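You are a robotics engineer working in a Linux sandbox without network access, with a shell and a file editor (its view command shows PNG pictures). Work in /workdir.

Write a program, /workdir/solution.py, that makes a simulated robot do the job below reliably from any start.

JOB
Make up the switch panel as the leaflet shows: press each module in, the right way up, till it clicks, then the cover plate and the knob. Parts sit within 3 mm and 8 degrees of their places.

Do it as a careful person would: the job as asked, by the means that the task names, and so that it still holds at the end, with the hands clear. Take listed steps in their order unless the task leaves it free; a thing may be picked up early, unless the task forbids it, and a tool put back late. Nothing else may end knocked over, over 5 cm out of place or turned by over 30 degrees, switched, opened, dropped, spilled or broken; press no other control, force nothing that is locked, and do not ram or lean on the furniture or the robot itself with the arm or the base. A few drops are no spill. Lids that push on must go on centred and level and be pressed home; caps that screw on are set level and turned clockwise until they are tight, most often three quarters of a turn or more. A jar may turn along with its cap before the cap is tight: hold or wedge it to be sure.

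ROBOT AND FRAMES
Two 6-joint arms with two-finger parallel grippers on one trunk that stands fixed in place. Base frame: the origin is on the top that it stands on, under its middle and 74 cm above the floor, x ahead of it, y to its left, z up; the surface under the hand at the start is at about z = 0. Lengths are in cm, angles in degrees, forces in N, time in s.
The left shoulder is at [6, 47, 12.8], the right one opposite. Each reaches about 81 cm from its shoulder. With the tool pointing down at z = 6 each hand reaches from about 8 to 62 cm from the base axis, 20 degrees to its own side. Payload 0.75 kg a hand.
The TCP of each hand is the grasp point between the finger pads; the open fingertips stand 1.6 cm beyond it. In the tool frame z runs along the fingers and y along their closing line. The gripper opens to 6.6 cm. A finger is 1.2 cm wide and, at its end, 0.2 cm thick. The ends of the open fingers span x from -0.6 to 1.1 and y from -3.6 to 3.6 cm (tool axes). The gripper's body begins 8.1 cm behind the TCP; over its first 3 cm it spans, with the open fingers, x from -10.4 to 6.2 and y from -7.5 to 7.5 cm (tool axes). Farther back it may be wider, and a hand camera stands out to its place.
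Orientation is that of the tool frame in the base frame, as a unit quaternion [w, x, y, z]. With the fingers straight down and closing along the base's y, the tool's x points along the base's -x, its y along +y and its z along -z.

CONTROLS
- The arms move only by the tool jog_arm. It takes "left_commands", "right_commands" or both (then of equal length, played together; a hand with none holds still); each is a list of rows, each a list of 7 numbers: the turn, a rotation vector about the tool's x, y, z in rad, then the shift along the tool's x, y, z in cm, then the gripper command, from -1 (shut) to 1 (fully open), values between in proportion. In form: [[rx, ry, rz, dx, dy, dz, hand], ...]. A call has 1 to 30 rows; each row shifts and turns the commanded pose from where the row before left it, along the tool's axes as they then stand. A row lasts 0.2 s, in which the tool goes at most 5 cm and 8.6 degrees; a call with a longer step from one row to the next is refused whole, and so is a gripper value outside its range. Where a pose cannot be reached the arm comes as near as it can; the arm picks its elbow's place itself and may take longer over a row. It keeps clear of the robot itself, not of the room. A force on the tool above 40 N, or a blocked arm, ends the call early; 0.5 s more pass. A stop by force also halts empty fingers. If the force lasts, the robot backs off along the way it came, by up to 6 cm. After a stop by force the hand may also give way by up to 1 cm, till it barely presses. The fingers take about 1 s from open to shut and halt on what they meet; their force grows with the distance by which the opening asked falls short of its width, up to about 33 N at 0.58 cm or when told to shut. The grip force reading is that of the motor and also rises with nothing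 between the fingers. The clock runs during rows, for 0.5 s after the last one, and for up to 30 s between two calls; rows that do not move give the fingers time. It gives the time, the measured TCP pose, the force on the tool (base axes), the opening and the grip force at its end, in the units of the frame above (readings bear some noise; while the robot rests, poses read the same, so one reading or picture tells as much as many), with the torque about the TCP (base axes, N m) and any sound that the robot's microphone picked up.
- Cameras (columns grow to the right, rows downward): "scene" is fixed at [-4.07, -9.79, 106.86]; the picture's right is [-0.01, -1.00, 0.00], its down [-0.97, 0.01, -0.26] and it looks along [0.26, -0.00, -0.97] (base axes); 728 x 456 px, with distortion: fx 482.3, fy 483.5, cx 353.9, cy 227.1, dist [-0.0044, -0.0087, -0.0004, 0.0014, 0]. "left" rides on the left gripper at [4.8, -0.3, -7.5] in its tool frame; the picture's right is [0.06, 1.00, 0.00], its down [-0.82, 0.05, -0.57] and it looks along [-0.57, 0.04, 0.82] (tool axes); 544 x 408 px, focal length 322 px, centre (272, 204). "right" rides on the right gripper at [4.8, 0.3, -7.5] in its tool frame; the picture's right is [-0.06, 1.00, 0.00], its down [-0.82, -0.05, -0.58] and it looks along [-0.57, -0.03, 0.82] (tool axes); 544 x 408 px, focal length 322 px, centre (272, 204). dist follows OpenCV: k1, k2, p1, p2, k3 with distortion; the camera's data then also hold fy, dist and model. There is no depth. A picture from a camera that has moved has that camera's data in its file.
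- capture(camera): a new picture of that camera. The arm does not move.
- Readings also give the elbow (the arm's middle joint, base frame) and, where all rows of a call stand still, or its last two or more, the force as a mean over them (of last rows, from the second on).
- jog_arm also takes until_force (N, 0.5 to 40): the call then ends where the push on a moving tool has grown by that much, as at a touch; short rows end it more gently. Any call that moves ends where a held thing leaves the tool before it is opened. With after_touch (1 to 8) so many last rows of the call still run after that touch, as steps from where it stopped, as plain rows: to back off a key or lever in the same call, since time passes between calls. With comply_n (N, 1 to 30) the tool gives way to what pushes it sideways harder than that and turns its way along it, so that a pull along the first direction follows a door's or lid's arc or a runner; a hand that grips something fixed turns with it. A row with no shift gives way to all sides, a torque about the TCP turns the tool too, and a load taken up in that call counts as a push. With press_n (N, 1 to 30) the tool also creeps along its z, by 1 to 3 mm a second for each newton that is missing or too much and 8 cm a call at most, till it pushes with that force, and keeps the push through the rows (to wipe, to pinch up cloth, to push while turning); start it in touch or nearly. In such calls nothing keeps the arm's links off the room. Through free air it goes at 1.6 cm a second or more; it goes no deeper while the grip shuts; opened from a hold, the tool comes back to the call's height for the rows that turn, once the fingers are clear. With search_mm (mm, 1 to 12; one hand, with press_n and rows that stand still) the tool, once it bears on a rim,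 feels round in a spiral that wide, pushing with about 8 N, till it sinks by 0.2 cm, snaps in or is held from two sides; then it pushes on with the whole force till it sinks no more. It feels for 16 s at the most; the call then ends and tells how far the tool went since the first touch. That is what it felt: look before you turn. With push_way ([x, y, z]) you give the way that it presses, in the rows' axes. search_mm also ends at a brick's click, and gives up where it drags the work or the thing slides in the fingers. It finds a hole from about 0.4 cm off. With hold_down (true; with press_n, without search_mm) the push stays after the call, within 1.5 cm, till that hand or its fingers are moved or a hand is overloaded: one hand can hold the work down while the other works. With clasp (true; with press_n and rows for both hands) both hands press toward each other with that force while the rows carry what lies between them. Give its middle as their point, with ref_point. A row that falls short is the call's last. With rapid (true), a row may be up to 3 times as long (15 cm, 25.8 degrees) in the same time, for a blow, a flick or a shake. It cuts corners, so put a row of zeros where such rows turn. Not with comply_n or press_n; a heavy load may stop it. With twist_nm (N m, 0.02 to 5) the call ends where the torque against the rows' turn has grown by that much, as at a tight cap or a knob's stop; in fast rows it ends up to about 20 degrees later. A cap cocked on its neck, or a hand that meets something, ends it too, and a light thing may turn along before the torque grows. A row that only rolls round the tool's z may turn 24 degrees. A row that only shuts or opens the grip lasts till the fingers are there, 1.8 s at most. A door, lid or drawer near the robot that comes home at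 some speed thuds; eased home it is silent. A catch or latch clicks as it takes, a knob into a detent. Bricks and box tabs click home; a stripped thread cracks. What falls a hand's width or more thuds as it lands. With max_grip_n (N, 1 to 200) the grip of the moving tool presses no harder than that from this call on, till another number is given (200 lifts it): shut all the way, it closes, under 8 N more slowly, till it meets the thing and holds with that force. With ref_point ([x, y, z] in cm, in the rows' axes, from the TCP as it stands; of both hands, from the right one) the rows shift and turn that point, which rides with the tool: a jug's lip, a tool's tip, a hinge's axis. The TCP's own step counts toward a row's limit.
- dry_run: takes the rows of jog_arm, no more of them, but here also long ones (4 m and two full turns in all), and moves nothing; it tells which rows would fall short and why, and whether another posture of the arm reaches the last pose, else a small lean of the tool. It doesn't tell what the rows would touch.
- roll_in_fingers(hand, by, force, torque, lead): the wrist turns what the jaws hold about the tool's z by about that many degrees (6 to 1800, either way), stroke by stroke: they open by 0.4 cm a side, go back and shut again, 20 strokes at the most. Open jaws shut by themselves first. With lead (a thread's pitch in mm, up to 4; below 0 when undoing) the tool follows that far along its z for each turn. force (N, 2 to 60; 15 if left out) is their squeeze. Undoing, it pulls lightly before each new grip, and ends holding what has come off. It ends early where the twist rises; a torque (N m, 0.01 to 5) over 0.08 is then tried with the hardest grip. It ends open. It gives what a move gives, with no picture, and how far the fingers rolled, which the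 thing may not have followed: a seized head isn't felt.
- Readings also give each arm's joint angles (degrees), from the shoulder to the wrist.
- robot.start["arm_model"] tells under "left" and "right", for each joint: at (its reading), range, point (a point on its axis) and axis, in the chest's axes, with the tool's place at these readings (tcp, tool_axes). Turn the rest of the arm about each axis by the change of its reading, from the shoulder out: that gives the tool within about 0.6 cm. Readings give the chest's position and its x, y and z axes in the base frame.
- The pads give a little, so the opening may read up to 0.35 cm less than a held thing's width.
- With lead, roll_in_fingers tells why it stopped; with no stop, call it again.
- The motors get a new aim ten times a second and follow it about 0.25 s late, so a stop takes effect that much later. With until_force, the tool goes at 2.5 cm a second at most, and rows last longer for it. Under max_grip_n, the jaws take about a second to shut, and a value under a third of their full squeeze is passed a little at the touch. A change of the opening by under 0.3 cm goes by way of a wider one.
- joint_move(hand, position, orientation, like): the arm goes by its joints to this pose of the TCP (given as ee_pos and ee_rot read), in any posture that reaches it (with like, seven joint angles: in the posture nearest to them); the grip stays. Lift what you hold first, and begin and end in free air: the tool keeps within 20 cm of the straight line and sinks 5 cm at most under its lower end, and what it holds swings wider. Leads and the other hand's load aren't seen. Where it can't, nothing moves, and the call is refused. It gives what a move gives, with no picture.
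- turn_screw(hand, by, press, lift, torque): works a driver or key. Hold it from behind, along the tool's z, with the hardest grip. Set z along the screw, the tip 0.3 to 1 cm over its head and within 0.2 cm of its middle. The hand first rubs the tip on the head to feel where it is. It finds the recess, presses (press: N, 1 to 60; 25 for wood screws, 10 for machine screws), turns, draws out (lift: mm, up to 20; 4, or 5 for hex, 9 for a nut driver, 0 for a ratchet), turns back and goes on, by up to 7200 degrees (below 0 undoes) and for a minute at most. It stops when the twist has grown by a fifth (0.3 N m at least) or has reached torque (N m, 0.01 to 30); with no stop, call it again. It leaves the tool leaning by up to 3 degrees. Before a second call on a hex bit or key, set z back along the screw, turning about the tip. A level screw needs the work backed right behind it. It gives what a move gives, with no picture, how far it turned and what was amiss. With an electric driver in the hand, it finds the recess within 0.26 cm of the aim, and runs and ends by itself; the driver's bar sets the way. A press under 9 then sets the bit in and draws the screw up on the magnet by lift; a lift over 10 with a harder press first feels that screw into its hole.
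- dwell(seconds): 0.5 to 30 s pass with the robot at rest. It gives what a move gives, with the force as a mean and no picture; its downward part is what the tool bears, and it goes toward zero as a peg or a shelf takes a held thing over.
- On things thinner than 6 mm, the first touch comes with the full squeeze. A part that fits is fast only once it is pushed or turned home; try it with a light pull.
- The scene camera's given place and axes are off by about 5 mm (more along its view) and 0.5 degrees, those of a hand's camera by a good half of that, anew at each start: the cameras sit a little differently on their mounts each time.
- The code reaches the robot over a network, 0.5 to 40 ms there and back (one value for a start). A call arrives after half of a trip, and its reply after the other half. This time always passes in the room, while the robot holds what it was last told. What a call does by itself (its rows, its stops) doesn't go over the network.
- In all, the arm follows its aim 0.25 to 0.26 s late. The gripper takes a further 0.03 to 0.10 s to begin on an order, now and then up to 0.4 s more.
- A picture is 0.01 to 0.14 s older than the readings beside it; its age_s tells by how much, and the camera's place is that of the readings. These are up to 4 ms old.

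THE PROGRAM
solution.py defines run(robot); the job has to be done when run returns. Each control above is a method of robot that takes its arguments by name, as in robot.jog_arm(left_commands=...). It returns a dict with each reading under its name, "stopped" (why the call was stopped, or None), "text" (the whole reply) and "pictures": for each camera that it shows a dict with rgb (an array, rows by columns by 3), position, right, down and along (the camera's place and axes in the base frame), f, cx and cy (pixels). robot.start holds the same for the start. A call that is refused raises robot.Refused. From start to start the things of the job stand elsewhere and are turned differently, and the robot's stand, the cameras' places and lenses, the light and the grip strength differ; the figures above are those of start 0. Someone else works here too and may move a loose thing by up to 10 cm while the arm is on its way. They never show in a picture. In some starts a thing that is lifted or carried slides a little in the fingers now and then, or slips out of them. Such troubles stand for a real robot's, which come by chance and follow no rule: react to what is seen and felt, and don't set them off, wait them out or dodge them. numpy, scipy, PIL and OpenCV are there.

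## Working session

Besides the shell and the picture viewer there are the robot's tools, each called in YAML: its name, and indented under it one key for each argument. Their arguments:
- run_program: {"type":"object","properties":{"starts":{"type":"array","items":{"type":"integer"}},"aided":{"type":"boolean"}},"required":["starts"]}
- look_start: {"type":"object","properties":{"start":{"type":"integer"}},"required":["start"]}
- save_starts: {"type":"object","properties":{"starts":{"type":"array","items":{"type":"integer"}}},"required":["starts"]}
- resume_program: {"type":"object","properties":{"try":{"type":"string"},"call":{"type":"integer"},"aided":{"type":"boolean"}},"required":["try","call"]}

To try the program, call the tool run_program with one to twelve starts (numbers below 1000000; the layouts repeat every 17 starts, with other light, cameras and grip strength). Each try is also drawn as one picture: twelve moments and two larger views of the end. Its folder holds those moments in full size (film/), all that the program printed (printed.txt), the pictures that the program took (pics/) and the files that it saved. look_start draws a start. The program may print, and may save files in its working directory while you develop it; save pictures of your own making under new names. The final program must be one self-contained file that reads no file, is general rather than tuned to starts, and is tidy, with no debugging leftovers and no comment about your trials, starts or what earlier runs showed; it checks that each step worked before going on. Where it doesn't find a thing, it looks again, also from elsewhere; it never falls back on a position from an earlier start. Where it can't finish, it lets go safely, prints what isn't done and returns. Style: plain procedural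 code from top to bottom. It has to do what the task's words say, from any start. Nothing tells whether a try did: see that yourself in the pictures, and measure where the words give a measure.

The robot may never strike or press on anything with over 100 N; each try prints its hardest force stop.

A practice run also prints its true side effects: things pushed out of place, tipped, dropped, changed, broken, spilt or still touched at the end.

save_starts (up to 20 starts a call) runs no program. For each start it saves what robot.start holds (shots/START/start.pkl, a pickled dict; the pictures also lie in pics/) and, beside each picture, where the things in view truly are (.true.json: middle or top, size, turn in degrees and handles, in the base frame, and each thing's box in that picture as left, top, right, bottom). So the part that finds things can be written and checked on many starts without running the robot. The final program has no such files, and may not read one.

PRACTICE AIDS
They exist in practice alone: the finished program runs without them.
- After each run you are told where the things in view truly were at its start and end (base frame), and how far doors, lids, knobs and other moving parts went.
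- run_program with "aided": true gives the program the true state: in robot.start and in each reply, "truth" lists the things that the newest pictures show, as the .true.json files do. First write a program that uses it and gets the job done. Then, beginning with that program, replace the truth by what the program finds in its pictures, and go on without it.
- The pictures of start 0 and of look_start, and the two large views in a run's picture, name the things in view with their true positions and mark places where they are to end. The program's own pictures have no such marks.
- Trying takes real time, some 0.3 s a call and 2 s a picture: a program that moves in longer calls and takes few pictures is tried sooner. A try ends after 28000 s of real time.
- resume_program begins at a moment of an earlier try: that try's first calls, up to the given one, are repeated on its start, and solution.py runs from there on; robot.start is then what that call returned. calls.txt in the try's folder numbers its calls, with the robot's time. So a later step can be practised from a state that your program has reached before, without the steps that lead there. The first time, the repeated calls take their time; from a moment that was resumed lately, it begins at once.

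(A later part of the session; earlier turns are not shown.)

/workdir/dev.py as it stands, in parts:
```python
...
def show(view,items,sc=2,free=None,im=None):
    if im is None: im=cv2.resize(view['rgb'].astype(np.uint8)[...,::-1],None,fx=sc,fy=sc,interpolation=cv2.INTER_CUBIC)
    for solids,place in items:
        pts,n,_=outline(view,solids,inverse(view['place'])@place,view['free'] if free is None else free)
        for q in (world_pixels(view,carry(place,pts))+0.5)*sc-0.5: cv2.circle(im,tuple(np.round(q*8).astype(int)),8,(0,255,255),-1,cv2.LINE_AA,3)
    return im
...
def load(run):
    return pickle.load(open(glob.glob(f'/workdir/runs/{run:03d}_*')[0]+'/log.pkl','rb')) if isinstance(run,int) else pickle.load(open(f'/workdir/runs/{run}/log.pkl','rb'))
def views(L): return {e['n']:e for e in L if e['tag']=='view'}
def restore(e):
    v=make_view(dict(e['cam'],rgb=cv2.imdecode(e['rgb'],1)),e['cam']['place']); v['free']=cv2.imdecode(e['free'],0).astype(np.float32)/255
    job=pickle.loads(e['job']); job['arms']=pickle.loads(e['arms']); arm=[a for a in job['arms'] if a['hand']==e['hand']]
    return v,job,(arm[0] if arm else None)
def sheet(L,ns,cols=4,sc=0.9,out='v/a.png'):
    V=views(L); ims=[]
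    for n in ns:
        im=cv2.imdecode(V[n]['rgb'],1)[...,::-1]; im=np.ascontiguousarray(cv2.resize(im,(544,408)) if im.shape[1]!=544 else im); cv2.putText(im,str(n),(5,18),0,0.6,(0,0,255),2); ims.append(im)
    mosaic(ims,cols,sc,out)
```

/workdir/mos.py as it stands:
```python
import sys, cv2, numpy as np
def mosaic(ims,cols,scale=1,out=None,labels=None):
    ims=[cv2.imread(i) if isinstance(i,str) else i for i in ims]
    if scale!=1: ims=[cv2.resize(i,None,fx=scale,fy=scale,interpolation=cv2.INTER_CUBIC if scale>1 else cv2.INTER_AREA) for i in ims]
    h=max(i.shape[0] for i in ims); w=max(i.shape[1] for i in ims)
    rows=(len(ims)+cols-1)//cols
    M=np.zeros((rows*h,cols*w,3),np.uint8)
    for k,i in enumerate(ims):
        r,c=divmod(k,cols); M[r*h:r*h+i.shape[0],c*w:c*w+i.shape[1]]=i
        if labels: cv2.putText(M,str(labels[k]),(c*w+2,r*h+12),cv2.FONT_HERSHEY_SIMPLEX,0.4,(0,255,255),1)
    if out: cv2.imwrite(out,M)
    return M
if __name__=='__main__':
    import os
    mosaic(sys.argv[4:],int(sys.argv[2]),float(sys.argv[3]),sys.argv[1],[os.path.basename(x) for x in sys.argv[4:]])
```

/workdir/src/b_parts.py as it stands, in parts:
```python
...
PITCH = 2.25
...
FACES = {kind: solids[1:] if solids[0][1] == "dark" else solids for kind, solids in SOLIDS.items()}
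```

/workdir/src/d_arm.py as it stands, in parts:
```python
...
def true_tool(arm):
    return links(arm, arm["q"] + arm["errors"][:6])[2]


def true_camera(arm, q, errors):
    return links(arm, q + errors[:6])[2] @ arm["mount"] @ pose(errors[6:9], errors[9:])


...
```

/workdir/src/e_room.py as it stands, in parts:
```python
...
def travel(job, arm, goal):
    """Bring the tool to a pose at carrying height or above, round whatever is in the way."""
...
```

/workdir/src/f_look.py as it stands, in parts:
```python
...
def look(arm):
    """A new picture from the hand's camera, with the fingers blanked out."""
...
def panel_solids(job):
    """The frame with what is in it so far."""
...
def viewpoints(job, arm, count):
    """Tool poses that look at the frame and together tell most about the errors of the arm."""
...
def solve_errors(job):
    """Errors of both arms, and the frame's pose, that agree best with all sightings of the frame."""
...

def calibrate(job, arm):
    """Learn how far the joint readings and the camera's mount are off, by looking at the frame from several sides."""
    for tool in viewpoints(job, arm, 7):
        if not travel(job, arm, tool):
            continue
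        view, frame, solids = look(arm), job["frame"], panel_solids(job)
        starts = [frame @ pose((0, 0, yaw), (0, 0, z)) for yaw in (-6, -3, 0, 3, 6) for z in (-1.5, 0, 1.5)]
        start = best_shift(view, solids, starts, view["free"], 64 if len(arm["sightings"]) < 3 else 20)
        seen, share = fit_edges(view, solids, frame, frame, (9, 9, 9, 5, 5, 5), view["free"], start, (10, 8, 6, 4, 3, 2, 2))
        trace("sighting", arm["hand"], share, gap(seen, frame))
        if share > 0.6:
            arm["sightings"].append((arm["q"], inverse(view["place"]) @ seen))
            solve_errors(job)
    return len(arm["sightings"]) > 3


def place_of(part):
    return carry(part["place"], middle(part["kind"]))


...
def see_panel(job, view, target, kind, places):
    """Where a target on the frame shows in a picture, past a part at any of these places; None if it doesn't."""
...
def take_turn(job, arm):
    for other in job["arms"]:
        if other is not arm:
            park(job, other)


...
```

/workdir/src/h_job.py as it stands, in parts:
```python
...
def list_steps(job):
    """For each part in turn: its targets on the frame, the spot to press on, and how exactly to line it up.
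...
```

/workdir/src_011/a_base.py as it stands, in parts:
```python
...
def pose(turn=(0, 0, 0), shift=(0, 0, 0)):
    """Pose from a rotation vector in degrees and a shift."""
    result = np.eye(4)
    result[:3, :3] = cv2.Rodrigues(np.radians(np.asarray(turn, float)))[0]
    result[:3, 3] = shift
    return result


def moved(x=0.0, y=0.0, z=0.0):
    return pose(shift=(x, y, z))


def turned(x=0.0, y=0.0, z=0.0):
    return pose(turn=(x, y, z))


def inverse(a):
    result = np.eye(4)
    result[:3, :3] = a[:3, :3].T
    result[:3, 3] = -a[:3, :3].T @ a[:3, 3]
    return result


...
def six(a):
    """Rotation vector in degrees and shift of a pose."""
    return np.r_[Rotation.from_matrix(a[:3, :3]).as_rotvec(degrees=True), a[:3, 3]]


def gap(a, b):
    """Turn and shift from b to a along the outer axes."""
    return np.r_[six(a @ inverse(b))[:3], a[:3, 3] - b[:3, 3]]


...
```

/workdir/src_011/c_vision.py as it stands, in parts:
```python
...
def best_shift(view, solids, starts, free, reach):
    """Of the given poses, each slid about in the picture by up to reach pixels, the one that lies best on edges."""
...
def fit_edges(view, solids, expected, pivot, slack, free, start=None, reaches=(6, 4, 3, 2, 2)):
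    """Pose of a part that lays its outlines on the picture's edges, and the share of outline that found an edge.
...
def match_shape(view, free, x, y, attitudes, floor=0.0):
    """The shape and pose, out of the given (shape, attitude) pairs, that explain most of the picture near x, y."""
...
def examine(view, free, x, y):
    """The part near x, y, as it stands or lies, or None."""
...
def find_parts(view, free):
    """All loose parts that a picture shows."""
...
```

```bash
cd /workdir && python3 - <<'E'
import json
T=json.load(open('shots/24/pics/000_scene.true.json')); T=T if isinstance(T,list) else T.get('things',T)
print([t['name'] for t in T]); print([t for t in T if 'rocker' not in t['name']][0])
E
for s in 4 5 6 7 8 9 10 11; do echo "== $s"; grep -E "sighting|errors|frame" runs/014_start$s/trace.txt | awk '{ if ($3=="sighting") printf "%s:%s ", $1, $5; else print }' | cut -c1-260; done; ls runs/014_start4 runs/014_start4/pics | head -20
```

```text
['plain rocker module', 'plain rocker module', 'plain rocker module', 'plain rocker module', 'red-lit rocker module', 'blank module', 'fan regulator module', 'black charger module', 'amber lamp module', 'red-lit rocker module', 'socket module', 'red-lit rocker module', 'socket module', 'grey regulator knob', 'white cover plate', 'leaflet']
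{'name': 'blank module', 'centre': [28.9, 14.2, 1.5], 'size': [2.2, 4.5, 3.0], 'yaw': -127.0, 'tilt': 0, 'foot_top_z': [0.0, 3.1], 'box': [246, 214, 264, 237]}
== 4
   7    8.1 frame 0.55 1.00 [  0.    -0.   -89.41  26.89  -5.04   5.15]
10:1.00 12:1.00 15:1.00 17:0.97 19:1.00 22:0.95 24:1.00   25   52.7 errors [-0.15 -0.14  0.09  1.08  0.97 -3.15  0.03 -0.17 -0.05  0.08 -0.02 -0.56] [  0.    -0.   -90.09  26.94  -5.18   5.16]
28:0.99 30:0.99 32:0.99 34:1.00 36:1.00 38:0.99 40:1.00   41   95.4 errors [ 0.64 -0.07  0.37 -1.17 -1.01  3.75 -0.07 -0.09  0.01 -0.    0.36  0.58] [  0.    -0.   -89.56  27.43  -4.98   5.16]
== 5
   7   11.1 frame 0.43 0.93 [  0.    -0.   -90.74  28.28 -16.98   5.15]
10:0.68 12:0.76 14:0.77 16:0.71 18:0.75 20:0.77 22:0.70   23   50.7 errors [-0.06 -0.01  0.11 -0.25  0.59 -3.02  0.13 -0.09  0.01 -0.1   0.07  0.14] [  0.    -0.   -89.91  27.37 -17.21   5.14]
26:0.78 28:0.45 30:0.98 33:0.96 35:0.99 37:0.98 39:0.99   40   94.6 errors [-1.88 -0.12  0.52  1.09  0.95 -3.42  0.7   0.06  0.01 -0.39  0.49 -0.89] [  0.    -0.   -89.74  27.73 -16.19   5.44]
== 6
   7   10.8 frame 0.47 1.00 [  0.    -0.   -90.1   29.07 -13.16   5.15]
10:0.81 12:0.71 14:0.68 16:0.68 18:0.64 20:0.71 22:0.58   23   47.7 errors [-0.05 -0.26  0.23  0.2  -0.72 -0.6  -0.25 -0.22 -0.13 -0.02 -0.    0.27] [  0.    -0.   -89.79  27.65 -10.6    5.17]
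26:0.61 28:0.70 30:0.72 32:0.25 34:0.98 36:0.27 38:0.20   39   90.8 errors [-0.56  3.52 -4.15 -2.75  2.34  1.47 -0.09  0.29  0.17  1.73  1.76  0.28] [  0.    -0.   -90.78  26.77 -10.81   5.16]
== 7
   6    9.3 frame 0.50 1.00 [  0.    -0.   -89.69  26.85  -9.92   5.15]
9:1.00 11:1.00 13:1.00 15:1.00 17:1.00 20:0.94 22:1.00   23   52.7 errors [-0.03  0.15 -0.28  2.   -1.87  0.01  0.02  0.03  0.03 -0.11  0.08  0.54] [  0.    -0.   -90.51  27.77 -10.51   5.17]
26:0.96 28:0.99 30:0.95 32:0.99 34:0.99 36:1.00 38:0.96   39   96.0 errors [ 0.2   0.14 -0.28 -1.9   0.09  1.65  0.29  0.01  0.05 -0.04  0.23  0.31] [  0.    -0.   -90.45  27.88 -10.32   5.23]
== 8
   7    7.9 frame 0.53 1.00 [  0.    -0.   -89.69  23.55 -10.73   5.15]
10:1.00 12:1.00 14:1.00 16:0.92 19:1.00 21:1.00 23:0.94   24   47.5 errors [-0.29  0.07  0.14  2.1  -2.45 -4.15  0.29  0.18  0.22 -0.03  0.22 -0.28] [  0.    -0.   -90.57  22.98 -10.36   5.15]
27:0.95 29:1.00 31:0.94 33:0.99 35:1.00 38:0.95 40:0.99   41   94.2 errors [-0.97 -0.16  0.25  0.85 -0.59 -1.16  0.13 -0.07 -0.07 -0.12 -0.32  0.19] [  0.    -0.   -90.59  23.04 -10.19   5.18]
== 9
   7    7.6 frame 0.49 1.00 [  0.    -0.   -90.1   27.76  -3.63   5.15]
10:1.00 12:1.00 14:1.00 16:1.00 18:1.00 20:1.00 22:1.00   23   47.4 errors [-0.29  0.21 -0.07  0.93  0.94 -2.57 -0.29  0.05  0.08  0.1   0.01  0.19] [  0.    -0.   -90.36  27.16  -5.11   5.18]
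26:0.96 28:0.98 30:0.99 32:0.93 34:0.96 36:0.99 38:0.99   39   89.8 errors [-0.66 -0.4  -0.27  3.59 -1.08 -1.29  0.45  0.07  0.02 -0.04 -0.22 -0.17] [  0.    -0.   -89.81  27.75  -4.62   5.26]
== 10
   7    7.7 frame 0.51 1.00 [  0.    -0.   -89.71  28.61  -4.67   5.15]
10:0.38 12:0.99 15:1.00 17:0.95 19:1.00 22:0.95 24:0.99   25   52.1 errors [ 0.26  0.31  0.64 -6.75  3.41  5.38  0.24  0.27  0.06  0.26 -0.2   0.16] [  0.    -0.   -88.27  27.73  -3.64   5.16]
28:1.00 30:0.98 32:0.99 34:0.99 36:0.99 38:0.99 40:0.98   41   92.1 errors [ 1.27  0.13  0.12 -0.79  0.18 -0.25 -0.15  0.4   0.25 -0.02 -0.27  0.09] [  0.    -0.   -89.15  26.53  -4.57   5.09]
== 11
   7    7.1 frame 0.51 1.00 [  0.     0.   -90.04  26.79   4.11   5.15]
10:0.99 12:0.99 14:1.00 16:0.99 18:0.99 20:1.00 22:0.98   23   49.8 errors [ 0.28 -0.06 -0.13 -0.43 -1.37  1.59 -0.29 -0.18 -0.15 -0.24  0.13 -0.11] [  0.     0.   -89.9   27.89   4.99   5.2 ]
26:1.00 28:0.99 31:0.99 33:1.00 35:1.00 38:0.97 40:0.96   41   94.5 errors [-0.43  0.18 -0.25  1.78 -2.    3.25  0.22 -0.34 -0.17  0.21  0.28  0.35] [  0.     0.   -89.59  28.13   5.14   5.22]
runs/014_start4:
calls.txt
film
film.png
log.pkl
pics
printed.txt
solution.py
trace.txt

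runs/014_start4/pics:
000_left.json
000_left.png
000_right.json
000_right.png
000_scene.json
000_scene.png
008_scene.json
008_scene.png
012_left.json
```

```bash
cd /workdir && cp -r src src_014 && python3 - <<'E'
import re
p='src/f_look.py'; s=open(p).read()
a=s.index('def calibrate(job, arm):'); b=s.index('def place_of(part):')
s=s[:a]+'''def sight_frame(job, arm, view, q):
    """Add the frame's pose in a picture, taken at the joint readings q, to the arm's sightings. False if it doesn't show.

    The slots look alike, so the fit is also tried a slot or two to either side.
    """
    frame, solids = job["frame"], panel_solids(job)
    view["place"] = true_camera(arm, q, arm["errors"])
    starts = [frame @ pose((0, 0, yaw), (0, 0, z)) for yaw in range(-9, 10, 3) for z in (-1.5, 0, 1.5)]
    for reach in (24, 100):
        start = best_shift(view, solids, starts, view["free"], reach)
        for slots in (0, 1, -1, 2, -2):
            seen, share = fit_edges(view, solids, frame, frame, (9, 9, 9, 5, 5, 5), view["free"],
                                    start @ moved(x=slots * PITCH), (10, 8, 6, 4, 3, 2, 2))
            trace("sighting", arm["hand"], reach, slots, share, gap(seen, frame))
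            if share > 0.87:
                arm["sightings"].append((q, inverse(view["place"]) @ seen))
                solve_errors(job)
                return True
    return False


def calibrate(job, arm):
    """Learn how far the joint readings and the camera's mount are off, by looking at the frame from several sides."""
    take_turn(job, arm)
    missed = []
    for tool in viewpoints(job, arm, 7):
        if travel(job, arm, tool):
            view = look(arm)
            if not sight_frame(job, arm, view, arm["q"]):
                missed.append((view, arm["q"]))
    for view, q in missed:
        sight_frame(job, arm, view, q)
    return len(arm["sightings"]) > 4


'''+s[b:]
open(p,'w').write(s)
E
cat > t29.py <<'E'
exec(open('dev.py').read())
log=[]
def trace(*a): log.append(a)
for run in sys.argv[1:]:
    L=load(run); V=[e for e in L if e['tag']=='view' and e['hand']][:14]
    v,job,arm=restore(V[0]); t=time.time(); out=[]
    for e in V:
        v,j2,a2=restore(e)
        if len(a2['sightings'])>6: break
        arm=[a for a in job['arms'] if a['hand']==e['hand']][0]; log.clear()
        ok=sight_frame(job,arm,v,a2['q']); out.append(f"{e['n']}:"+('%d/%d/%.2f'%log[-1][2:5] if ok else 'X')+(' (%.2f)'%max(l[4] for l in (log[:-1] if ok else log)) if len(log)>1 else ''))
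    print(run,'%.0fs'%(time.time()-t),*out); print('   ',job['arms'][0]['errors'][:6],job['arms'][1]['errors'][:6],six(job['frame'])[2:])
E
python3 t29.py 014_start{4,5,6,7,8,9,10,11}
```

```text
014_start4 5s 10:24/0/1.00 12:24/0/1.00 15:24/0/1.00 17:24/0/0.97 19:24/0/1.00 22:24/0/0.95 24:24/0/1.00 28:24/0/0.99 30:24/0/0.99 32:24/0/0.99 34:24/0/1.00 36:24/0/1.00 38:24/0/0.99 40:24/0/1.00
    [-0.68 -0.14  0.09  1.08  0.98 -3.15] [ 0.64 -0.07  0.37 -1.17 -1.01  3.75] [-89.56  27.43  -4.98   5.16]
014_start5 6s 10:24/-1/0.95 (0.68) 12:24/0/0.99 14:24/0/0.98 16:24/0/0.99 18:24/0/0.99 20:24/0/1.00 22:24/0/1.00 26:24/0/0.96 28:24/0/0.99 30:24/0/0.98 33:24/0/0.96 35:24/0/0.99 37:24/0/0.98 39:24/0/0.99
    [ 0.1  -0.14  0.3  -0.24  0.53 -2.96] [-0.4  -0.01  0.04  1.15  0.96 -1.77] [-90.01  27.17 -14.95   5.16]
014_start6 5s 10:24/1/1.00 (0.82) 12:24/0/1.00 14:24/0/0.99 16:24/0/1.00 18:24/0/1.00 20:24/0/0.99 22:24/0/1.00 26:24/0/0.97 28:24/0/0.99 30:24/0/0.97 32:24/0/0.88 34:24/0/0.98 36:24/0/0.96 38:24/0/0.94
    [ 0.58 -0.1   0.07  0.18 -0.61 -0.62] [ 0.65  0.16 -0.16 -2.75  2.02  2.26] [-90.42  26.99 -15.32   5.14]
014_start7 5s 9:24/0/1.00 11:24/0/1.00 13:24/0/1.00 15:24/0/1.00 17:24/0/1.00 20:24/0/0.94 22:24/0/1.00 26:24/0/0.96 28:24/0/0.99 30:24/0/0.95 32:24/0/0.99 34:24/0/0.99 36:24/0/1.00 38:24/0/0.96
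    [-0.18 -0.02 -0.06  1.98 -1.87 -0.06] [ 0.2   0.14 -0.28 -1.9   0.09  1.65] [-90.45  27.88 -10.32   5.23]
014_start8 5s 10:24/0/1.00 12:24/0/1.00 14:24/0/1.00 16:24/0/0.92 19:24/0/1.00 21:24/0/1.00 23:24/0/0.94 27:24/0/0.95 29:24/0/1.00 31:24/0/0.94 33:24/0/0.99 35:24/0/1.00 38:24/0/0.95 40:24/0/0.99
    [-0.4  -0.08  0.36  2.11 -2.46 -4.28] [-0.97 -0.16  0.25  0.85 -0.59 -1.16] [-90.59  23.04 -10.19   5.18]
014_start9 6s 10:24/0/1.00 12:24/0/1.00 14:24/0/1.00 16:24/0/1.00 18:24/0/1.00 20:24/0/1.00 22:24/0/1.00 26:24/0/0.96 28:24/0/0.98 30:24/0/0.99 32:24/0/0.93 34:24/0/0.96 36:24/0/0.99 38:24/0/0.99
    [-1.03 -0.08  0.28  0.92  0.92 -2.73] [-0.66 -0.4  -0.27  3.59 -1.08 -1.29] [-89.81  27.75  -4.62   5.26]
014_start10 6s 10:24/0/1.00 12:24/0/0.99 15:24/0/1.00 17:24/0/0.95 19:24/0/1.00 22:24/0/0.95 24:24/0/0.99 28:24/0/1.00 30:24/0/0.98 32:24/0/0.99 34:24/0/0.99 36:24/0/0.99 38:24/0/0.99 40:24/0/0.98
    [ 1.71  0.7   0.01 -6.73  3.47  5.86] [ 1.24  0.15  0.09 -0.79  0.18 -0.21] [-89.22  26.56  -4.56   5.07]
014_start11 5s 10:24/0/0.99 12:24/0/0.99 14:24/0/1.00 16:24/0/0.99 18:24/0/0.99 20:24/0/1.00 22:24/0/0.98 26:24/0/1.00 28:24/0/0.99 31:24/0/0.99 33:24/0/1.00 35:24/0/1.00 38:24/0/0.97 40:24/0/0.96
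    [-0.06 -0.08 -0.12 -0.44 -1.35  1.56] [-0.43  0.18 -0.25  1.78 -2.    3.25] [-89.59  28.13   5.14   5.22]
```

```bash
cd /workdir && python3 - <<'E'
p='src/f_look.py'; s=open(p).read()
a=s.index('    for reach in (24, 100):'); b=s.index('def calibrate(job, arm):')
s=s[:a]+'''    start = best_shift(view, solids, starts, view["free"], 100 if len(arm["sightings"]) < 3 else 24)
    seen, share = max((fit_edges(view, solids, frame, frame, (9, 9, 9, 5, 5, 5), view["free"], start @ moved(x=slots * PITCH),
                                 (10, 8, 6, 4, 3, 2, 2)) for slots in range(-2, 3)), key=lambda fit: fit[1])
    trace("sighting", arm["hand"], share, gap(seen, frame))
    if share > 0.83:
        arm["sightings"].append((q, inverse(view["place"]) @ seen))
        solve_errors(job)
    return share > 0.83


'''+s[b:]
open(p,'w').write(s)
E
sed -i "s|out.append(f\"{e\['n'\]}:\".*|out.append('%.2f'%log[-1][2])|" t29.py; python3 t29.py 014_start{5,6,10} 011_start{0,3} 010_start2 009_start1; grep -nE "STEP|plan|near|lies|press|LOST" runs/014_start10/trace.txt | sed -n '20,75p' | cut -c1-170
```

```text
014_start5 8s 0.95 0.99 0.98 0.99 0.99 1.00 1.00 0.96 0.99 0.98 0.96 0.99 0.98 0.99
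    [ 0.1  -0.14  0.3  -0.24  0.54 -2.96] [-0.4  -0.01  0.04  1.15  0.95 -1.77] [-90.01  27.17 -14.95   5.16]
014_start6 8s 1.00 1.00 0.99 1.00 1.00 0.99 1.00 0.97 0.99 0.97 0.88 0.98 0.96 0.94
    [ 0.58 -0.1   0.07  0.18 -0.61 -0.62] [ 0.65  0.16 -0.16 -2.75  2.02  2.26] [-90.42  26.99 -15.32   5.14]
014_start10 8s 0.75 0.99 1.00 0.95 1.00 0.95 0.99 1.00 0.98 0.99 0.99 0.99 0.99 0.98
    [ 1.72  0.81 -0.12 -6.71  3.59  5.91] [ 1.27  0.13  0.12 -0.79  0.18 -0.25] [-89.15  26.53  -4.57   5.09]
011_start0 8s 1.00 0.99 1.00 0.97 0.99 0.94 0.99 0.97 0.99 1.00 0.99 0.99 1.00 1.00
    [ 0.8   0.08  0.08 -1.3  -2.17  1.36] [-0.47  0.4  -0.34 -0.12  0.74 -2.67] [-90.48  27.73  -5.13   5.14]
011_start3 7s 1.00 1.00 1.00 1.00 1.00 1.00 0.98 1.00 1.00 0.99 1.00 1.00 0.97 1.00
    [-0.48 -0.04  0.03  0.67  0.17  0.72] [ 0.37 -0.03  0.24 -0.39 -1.47 -1.31] [-89.7   27.61   5.02   5.15]
65: 102  187.5 plan plain 5.00 right [ 14.91 -21.03] 4.50 [  0.    -0.   180.    -0.28   0.     2.82] [30.13 -1.14  4.29]
66: 108  201.0 near 0.91 [-0.   -0.02 -0.23 -0.01 -0.   -0.03] [  0.25  -0.15 136.87  15.09 -21.14  -0.21]
68: 111  206.5 plan plain 5.00 right held 4.50 [  0.    -0.   180.    -0.3    0.     2.91] [30.13 -1.14  4.29]
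79: 126  232.1 lies 0.81 [-3.73 -0.45 -0.9  -0.03  0.13  1.41]
80: 130  238.8 press 8 [ 0.09  0.13 -0.48] [0.0, 1.2, 9.3]
81: 131  240.7 press 14 [-0.02  0.11 -0.88] [-1.5, -3.5, 13.2]
82: 132  242.7 press 20 [ 0.01  0.16 -0.97] [-2.8, -4.6, 19.8]
84: 133  244.6 press 26 [-0.23  0.15 -1.5 ] [-4.7, -8.5, 27.6]
86: 137  248.7 lies 0.99 [-0.64 -0.21  0.22 -0.04  0.04 -0.07]
87: 137  248.7 STEP plain
88: 137  248.7 plan plain 8.31 right [11.16  0.67] 4.50 [  0.    -0.   180.    -0.28   0.     3.82] [30.17 -3.39  4.29]
89: 142  256.0 near 0.96 [-0.    0.01 -0.09 -0.02 -0.    0.  ] [ -0.04   0.04 -74.38  10.71   0.37  -0.22]
91: 144  259.8 plan plain 5.00 right held 4.50 [  0.    -0.   180.    -0.26   0.     3.73] [30.17 -3.39  4.29]
102: 155  274.1 lies 0.93 [-0.24 -0.55 -0.13 -0.05 -0.04  1.48]
103: 159  280.6 press 8 [ 0.11  0.07 -0.76] [-0.2, 0.9, 6.5]
104: 160  282.6 press 14 [ 0.28  0.08 -1.04] [0.4, -1.2, 14.6]
106: 161  284.5 press 20 [ 0.13  0.02 -1.57] [-1.7, -4.8, 21.5]
108: 165  289.4 lies 0.95 [-0.49 -0.1   0.23 -0.05  0.03 -0.04]
109: 165  289.4 STEP red
110: 165  289.4 plan red 6.00 right [ 22.55 -19.57] 4.50 [  0.    -0.   180.    -0.28   0.     3.82] [30.2  -5.64  4.29]
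111: 170  297.0 near 0.93 [ 0.1   0.02  0.    0.03 -0.01  0.03] [  0.19   0.24 -39.82  22.49 -19.6   -0.18]
113: 172  300.6 plan red 5.00 right held 4.50 [  0.    -0.   180.    -0.21   0.     3.64] [30.2  -5.64  4.29]
124: 183  314.5 lies 0.90 [-4.63  0.11 -1.3  -0.05  0.12  1.4 ]
125: 187  321.0 press 8 [ 0.14  0.12 -0.33] [0.3, 0.6, 9.0]
126: 188  322.9 press 14 [ 0.09  0.19 -0.46] [-0.4, -0.5, 13.5]
127: 189  324.9 press 20 [-0.12  0.18 -0.95] [-4.8, -4.9, 19.9]
129: 190  326.8 press 26 [-0.33  0.12 -1.49] [-6.2, -9.0, 27.8]
131: 194  330.9 lies 0.93 [ 0.22  0.54  0.36 -0.06  0.06  0.  ]
132: 194  330.9 STEP blank
133: 194  330.9 plan blank 7.53 right [  5.83 -35.08] 4.50 [ 0.   16.    0.    0.49  0.    3.31] [30.23 -7.89  4.29]
134: 199  339.3 near 0.81 [ 0.04 -0.03  0.5  -0.01  0.03  0.01] [ -0.01  -0.07  70.9    6.29 -35.13  -0.19]
145: 209  348.3 plan blank 5.89 right held 4.50 [ 0.   16.    0.    0.39  0.    4.12] [30.23 -7.89  4.29]
168: 249  411.9 lies 0.99 [-0.43 -1.58  0.63  0.07 -0.01 -0.  ]
169: 253  418.7 press 8 [0.11 0.12 0.54] [2.1, 2.5, 10.8]
170: 254  420.6 press 14 [0.13 0.14 0.53] [0.2, 2.0, 15.4]
171: 255  422.6 press 20 [0.14 0.14 0.51] [-1.0, -0.8, 20.8]
172: 256  424.5 press 26 [0.15 0.16 0.5 ] [-2.4, -2.7, 27.5]
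173: 257  426.5 press 30 [0.15 0.16 0.49] [-2.1, -3.6, 32.5]
175: 261  430.5 lies 0.97 [-2.61 -0.01  0.49  0.01  0.02  0.11]
176: 273  452.6 press 8 [-0.17 -0.2   0.36] [-5.3, -7.6, 10.0]
177: 274  454.5 press 14 [-0.18 -0.15  0.33] [-5.1, -6.2, 16.3]
178: 275  456.5 press 20 [-0.17 -0.15  0.32] [-3.4, -5.1, 21.9]
179: 276  458.4 press 26 [-0.17 -0.14  0.31] [-6.2, -5.7, 28.8]
180: 277  460.3 press 30 [-0.16 -0.14  0.31] [-5.3, -6.9, 32.9]
182: 281  464.6 lies 0.98 [-2.11  0.27  0.5   0.04  0.04  0.1 ]
183: 287  475.0 press 8 [-0.09 -0.03  0.35] [-2.8, -3.8, 10.2]
184: 288  476.9 press 14 [-0.09 -0.02  0.33] [-2.6, -3.1, 15.7]
185: 289  478.9 press 20 [-0.08 -0.01  0.31] [-3.6, -3.8, 21.8]
186: 290  480.8 press 26 [-0.09 -0.    0.3 ] [-4.3, -4.2, 28.4]
187: 291  482.8 press 30 [-0.08 -0.    0.29] [-4.8, -5.9, 30.8]
189: 295  486.8 lies 0.99 [-2.52 -0.5   0.65  0.01  0.02  0.15]
190: 295  486.8 STEP regulator
191: 295  486.8 plan regulator 11.12 left [40.67  7.17] 4.50 [  0.   -24.     0.    -0.07   0.     3.46] [ 30.28 -11.27   4.29]
192: 301  500.5 near 0.91 [-0.16  0.16  0.07 -0.05 -0.02 -0.05] [ -0.41  -0.01 -93.06  40.29   7.22  -0.33]
194: 303  504.3 plan regulator 7.86 left held 4.50 [  0.   -24.     0.    -0.1    0.     3.29] [ 30.28 -11.27   4.29]
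205: 314  519.0 lies 0.92 [-0.3  -0.19 -0.02  0.08 -0.    0.05]Traceback (most recent call last):
  File "/workdir/t29.py", line 5, in <module>
    L=load(run); V=[e for e in L if e['tag']=='view' and e['hand']][:14]
                                    ~^^^^^^^
TypeError: tuple indices must be integers or slices, not str
```

```bash
cd /workdir && python3 - <<'E'
exec(open('dev.py').read())
L=load('014_start10'); V=views(L); print([n for n in V if 180<n<370])
sheet(L,[194,196,325,328,339,362],3,1.0)
E
```

```text
[183, 194, 197, 199, 212, 222, 232, 234, 237, 243, 245, 249, 261, 281, 295, 299, 301, 306, 308, 310, 314, 322, 325, 328, 330, 332, 334, 337, 339, 341, 343, 345, 352, 356, 358, 362, 365, 368]Traceback (most recent call last):
  File "<stdin>", line 3, in <module>
  File "<string>", line 22, in sheet
KeyError: 196
```

```bash
cd /workdir && python3 - <<'E'
exec(open('dev.py').read())
L=load('014_start10'); V=views(L)
sheet(L,[197,199,249,325,339,362],3,1.0)
E
sed -n 134,168p runs/014_start10/trace.txt | cut -c1-200
```

```text
 199  339.3 near 0.81 [ 0.04 -0.03  0.5  -0.01  0.03  0.01] [ -0.01  -0.07  70.9    6.29 -35.13  -0.19]
 200  340.7 extra {'right hand out of reach, approached as far as the arm can': "row 4 (row 4: the arm would meet the robot's body; short by 0.4 cm and 0.0 degrees)"}
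 201  341.5 extra {'right hand out of reach, approached as far as the arm can': "row 1 (row 1: the arm would meet the robot's body; short by 0.6 cm and 1.0 degrees)"}
 202  342.2 extra {'right hand out of reach, approached as far as the arm can': "row 1 (row 1: the arm would meet the robot's body; short by 1.3 cm and 2.0 degrees)"}
 203  342.9 extra {'right hand out of reach, approached as far as the arm can': "row 1 (row 1: the arm would meet the robot's body; short by 1.1 cm and 2.0 degrees)"}
 204  343.7 extra {'right hand out of reach, approached as far as the arm can': "row 1 (row 1: the arm would meet the robot's body; short by 1.2 cm and 2.0 degrees)"}
 205  344.4 extra {'right hand out of reach, approached as far as the arm can': "row 1 (row 1: the arm would meet the robot's body; short by 1.3 cm and 2.0 degrees)"}
 206  345.2 extra {'right hand out of reach, approached as far as the arm can': "row 1 (row 1: the arm would meet the robot's body; short by 1.2 cm and 2.0 degrees)"}
 207  345.9 extra {'right hand out of reach, approached as far as the arm can': "row 1 (row 1: the arm would meet the robot's body; short by 1.3 cm and 2.0 degrees)"}
 208  346.7 extra {'right hand out of reach, approached as far as the arm can': "row 1 (row 1: the arm would meet the robot's body; short by 1.2 cm and 2.0 degrees)"}
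 209  348.3 width 4.38 4.50 [-0.41 -0.    0.1   0.02 -0.09  0.8 ]
 209  348.3 plan blank 5.89 right held 4.50 [ 0.   16.    0.    0.39  0.    4.12] [30.23 -7.89  4.29]
 212  354.6 held 0.90 [-0.07 -0.14  0.4   0.01 -0.    0.03]
 212  354.6 panel 0.94 [ 0.12  0.22 -0.13 -0.   -0.09 -0.08]
 212  354.6 miss [-1.52  0.57 -0.28  0.16  0.72  3.9 ]
 222  372.3 held 0.87 [-0.16 -0.07 -0.   -0.   -0.    0.02]
 222  372.3 panel 0.92 [ 0.1   0.11 -0.11 -0.   -0.09 -0.12]
 222  372.3 miss [ 0.54  0.21 -0.27  0.05  0.13  0.61]
 232  389.1 held 0.85 [ 0.03  0.04  0.03 -0.01 -0.01  0.02]
 232  389.1 panel 0.93 [ 0.08  0.26 -0.08 -0.   -0.07 -0.09]
 232  389.1 miss [-0.37  0.11 -0.1  -0.03  0.08  0.  ]
 234  392.0 held 0.98 [ 0.22 -0.17  0.02  0.05  0.05 -0.11]
 234  392.0 panel 0.84 [ 0.26 -0.05 -0.26 -0.01 -0.11 -0.08]
 234  392.0 lowered [ 0.17 -0.01  1.96] [0.8  1.67 0.01] [-1.3, -2.0, 0.4]
 237  395.4 held 0.91 [ 0.07  0.17  0.07 -0.03 -0.02  0.07]
 237  395.4 panel 0.93 [ 0.17  0.15 -0.14 -0.01 -0.09 -0.11]
 237  395.4 miss [-1.52  0.34  0.1   0.16  0.76  3.26]
 243  405.1 held 0.95 [ 0.1  -0.03  0.05 -0.01 -0.    0.02]
 243  405.1 panel 0.91 [ 0.12  0.19 -0.08  0.01 -0.09 -0.08]
 243  405.1 miss [-0.13  0.05  0.    0.05 -0.01  0.15]
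 245  408.0 held 0.98 [ 0.05 -0.15  0.02  0.04  0.03 -0.1 ]
 245  408.0 panel 0.86 [ 0.26 -0.03 -0.33  0.01 -0.12 -0.06]
 245  408.0 lowered [ 0.07 -0.02  1.78] [0.96 1.42 0.13] [-2.4, -4.1, 0.4]
 249  411.9 panel 0.96 [ 0.1   0.21 -0.09  0.02 -0.11 -0.12]
 249  411.9 lies 0.99 [-0.43 -1.58  0.63  0.07 -0.01 -0.  ]
```

View /workdir/v/a.png

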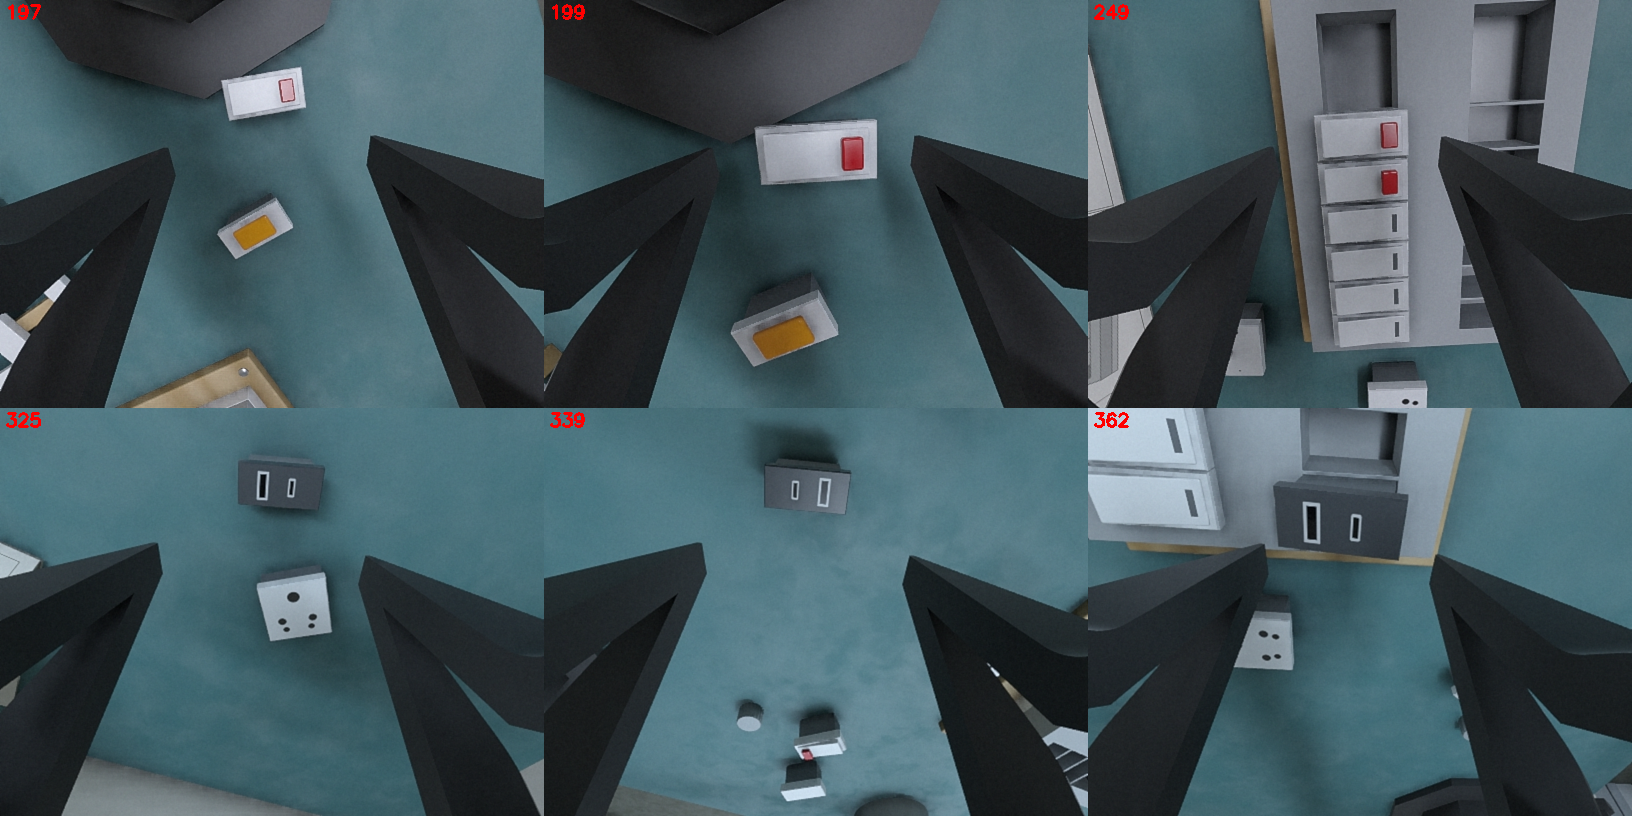

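```bash
cd /workdir && cat > t30.py <<'E'
exec(open('dev.py').read())
L=load('014_start10'); V=views(L); ims=[]
for n in (325,328,339):
    v,job,arm=restore(V[n]); tr=[t for t in V[n]['truth'] if 'charger' in t['name']][0]; x,y=tr['centre'][:2]
    upright = [(shape, turned(z=yaw)) for shape, span in (("blank", 180), ("socket", 90), ("charger", 180), ("knob", 1)) for yaw in range(0, span, 10)]
    part=match_shape(v,v['free'],x,y,upright); print(n,x,y,tr['yaw'],{k:(six(u) if k=='place' else u) for k,u in part.items()})
    p=examine(v,v['free'],x,y); print('  ',p and {k:(six(u) if k=='place' else u) for k,u in p.items()})
    print('  ',[(p['kind'],six(p['place'])[2:5]) for p in find_parts(v,v['free'])])
    ims.append((np.clip(v['classes']@np.array([[0,0.5,0],[1,1,1],[0,0,1],[1,0.5,0]]),0,1)*255).astype(np.uint8)[...,::-1])
mosaic(ims,3,0.8,'v/a.png')
E
python3 t30.py
```

```text
325 35.6 22.2 -156.0 {'kind': 'charger', 'place': array([ 0.  ,  0.  , 30.  , 34.52, 22.75, -0.  ]), 'score': 5.172774844699436, 'match': 0.4627730693613545, 'shown': 1.0}
   {'kind': 'charger', 'place': array([   0.23,   -0.08, -154.89,   34.52,   22.76,   -0.18]), 'score': 5.172774844699436, 'match': 0.4627730693613545, 'shown': 1.0, 'range': 0.06557880719688063, 'edges': 0.9803921568627451, 'clear': 1.6304412413220946}
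   [('socket', array([130.09,  41.14,  27.78])), ('charger', array([-154.89,   34.52,   22.76]))]
328 35.6 22.2 -156.0 {'kind': 'knob', 'place': array([ 0.  ,  0.  ,  0.  , 34.71, 21.69,  0.  ]), 'score': 2.54728635152181, 'match': 0.4956881548907306, 'shown': 1.0}
   None
   [('socket', array([-90.4 ,  28.48,  13.7 ])), ('red', array([-131.11,   12.05,   18.68])), ('blank', array([45.96,  3.95, 16.06]))]
339 32.8 30.3 -156.0 {'kind': 'knob', 'place': array([ 0.  ,  0.  ,  0.  , 31.83, 29.91,  0.  ]), 'score': 2.79182857937283, 'match': 0.5374643254407587, 'shown': 1.0}
   None
   [('red', array([-131.06,   11.95,   18.68])), ('blank', array([46.09,  3.92, 16.09]))]
```

View /workdir/v/a.png

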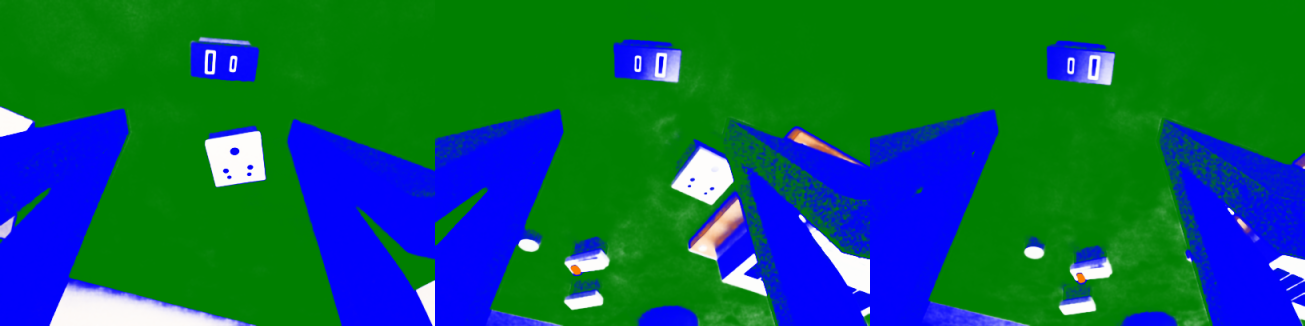

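```bash
cd /workdir && grep -A22 -E "^ *345 " runs/014_start10/trace.txt | cut -c1-150 | head -24; cat > t31.py <<'E'
exec(open('dev.py').read())
L=load('014_start10'); V=views(L); ims=[]
print([t for t in V[362]['truth'] if 'charger' in t['name']], [t['centre'] for t in V[362]['truth'] if 'plain' in t['name']])
v,job,arm=restore(V[362]); step=list_steps(job)[7]; target=step['targets'][0]; goal=job['frame']@target
goal=see_panel(job,v,target,'charger',[goal,goal@moved(z=2.5)])
slack=(2,2,2,0.1,0.1,0.5)
fits=[fit_edges(v,FACES['charger'],goal@moved(z=z),goal,slack,v['free'],reaches=(8,6,4,3,2)) for z in np.linspace(0,2.5,5)]
for p,s in fits: print(s,six(inverse(goal)@p))
p=max(fits,key=lambda f:f[1])[0]
ims.append(show(v,[(FACES['charger'],p),(panel_solids(job),goal@inverse(target))],2)[:450,200:900])
v,job,arm=restore(V[358]); ims.append(show(v,[(FACES['charger'],true_tool(arm)@arm['held']['in_hand']),(panel_solids(job),job['frame'])],2)[:450,200:900])
cv2.imwrite('v/a.png',np.hstack(ims))
E
python3 t31.py
```

```text
 345  582.6 near 0.81 [-0.12  0.07 -0.13  0.02  0.   -0.19] [  -0.1    -0.25 -155.16   31.63   30.91   -0.3 ]
 349  590.4 width 4.21 4.50 [-0.15 -0.32  0.11  0.12 -0.    0.03]
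 349  590.4 plan charger 5.99 left held 4.50 [  0.    -0.   180.    -0.4    0.     2.85] [22.77  3.25  4.29]
 352  596.7 held 0.87 [ 0.3   1.    0.26 -0.05 -0.04  0.  ]
 352  596.7 panel 0.83 [ 0.07  0.21 -0.13  0.13  0.08 -0.12]
 352  596.7 miss [ 0.41 -0.09 -0.53 -0.07  0.1   4.17]
 356  602.7 held 0.88 [ 0.11 -0.21  0.07 -0.   -0.   -0.  ]
 356  602.7 panel 0.88 [-0.04 -0.18 -0.03  0.15  0.09 -0.05]
 356  602.7 miss [ 0.21 -0.02 -0.09  0.01 -0.04 -0.06]
 358  605.6 held 0.92 [-0.24  0.52 -0.03  0.02  0.   -0.02]
 358  605.6 panel 0.91 [-0.01 -0.1  -0.13  0.13  0.13 -0.11]
 358  605.6 lowered [ 0.03 -0.04  1.5 ] [-0.7   0.59 -0.2 ] [-0.3, 1.2, 1.6]
 362  609.8 panel 0.80 [ 0.11  0.07 -0.02  0.06 -0.11  0.26]
 362  609.8 lies 0.45 [-0.25 -1.75 -2.36 -0.11 -0.1   1.14]
 365  616.9 cover 0.65 1.00 [  0.01  -0.01 -84.31  33.51 -35.97   1.6 ]
 368  623.5 cover 0.08 0.32 [ -0.     0.   -89.86  25.09  -7.53   1.6 ]
 371  633.0 cover 0.66 1.00 [  0.01  -0.01 -84.34  33.51 -35.97   1.6 ]
[{'name': 'black charger module', 'centre': [24.0, 2.8, 6.1], 'size': [2.2, 4.5, 3.0], 'yaw': -90.0, 'tilt': 8, 'foot_top_z': [4.3, 7.9]}] [[31.2, -3.9, 4.8], [31.2, -1.6, 4.8], [31.2, 0.6, 4.8], [31.2, 2.9, 4.8]]
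panel 0.80 [ 0.11  0.07 -0.02  0.06 -0.11  0.26]
0.3591549295774648 [-0.33 -2.47  0.06 -0.15  0.06 -0.54]
0.2605633802816901 [-0.07 -1.17 -0.01 -0.06  0.02  0.01]
0.44680851063829785 [-0.25 -1.75 -2.36 -0.11 -0.1   1.14]
0.36879432624113473 [-1.24 -0.32  0.88 -0.01  0.11  1.9 ]
0.41843971631205673 [-2.38 -0.39  1.37 -0.04  0.16  1.83]
```

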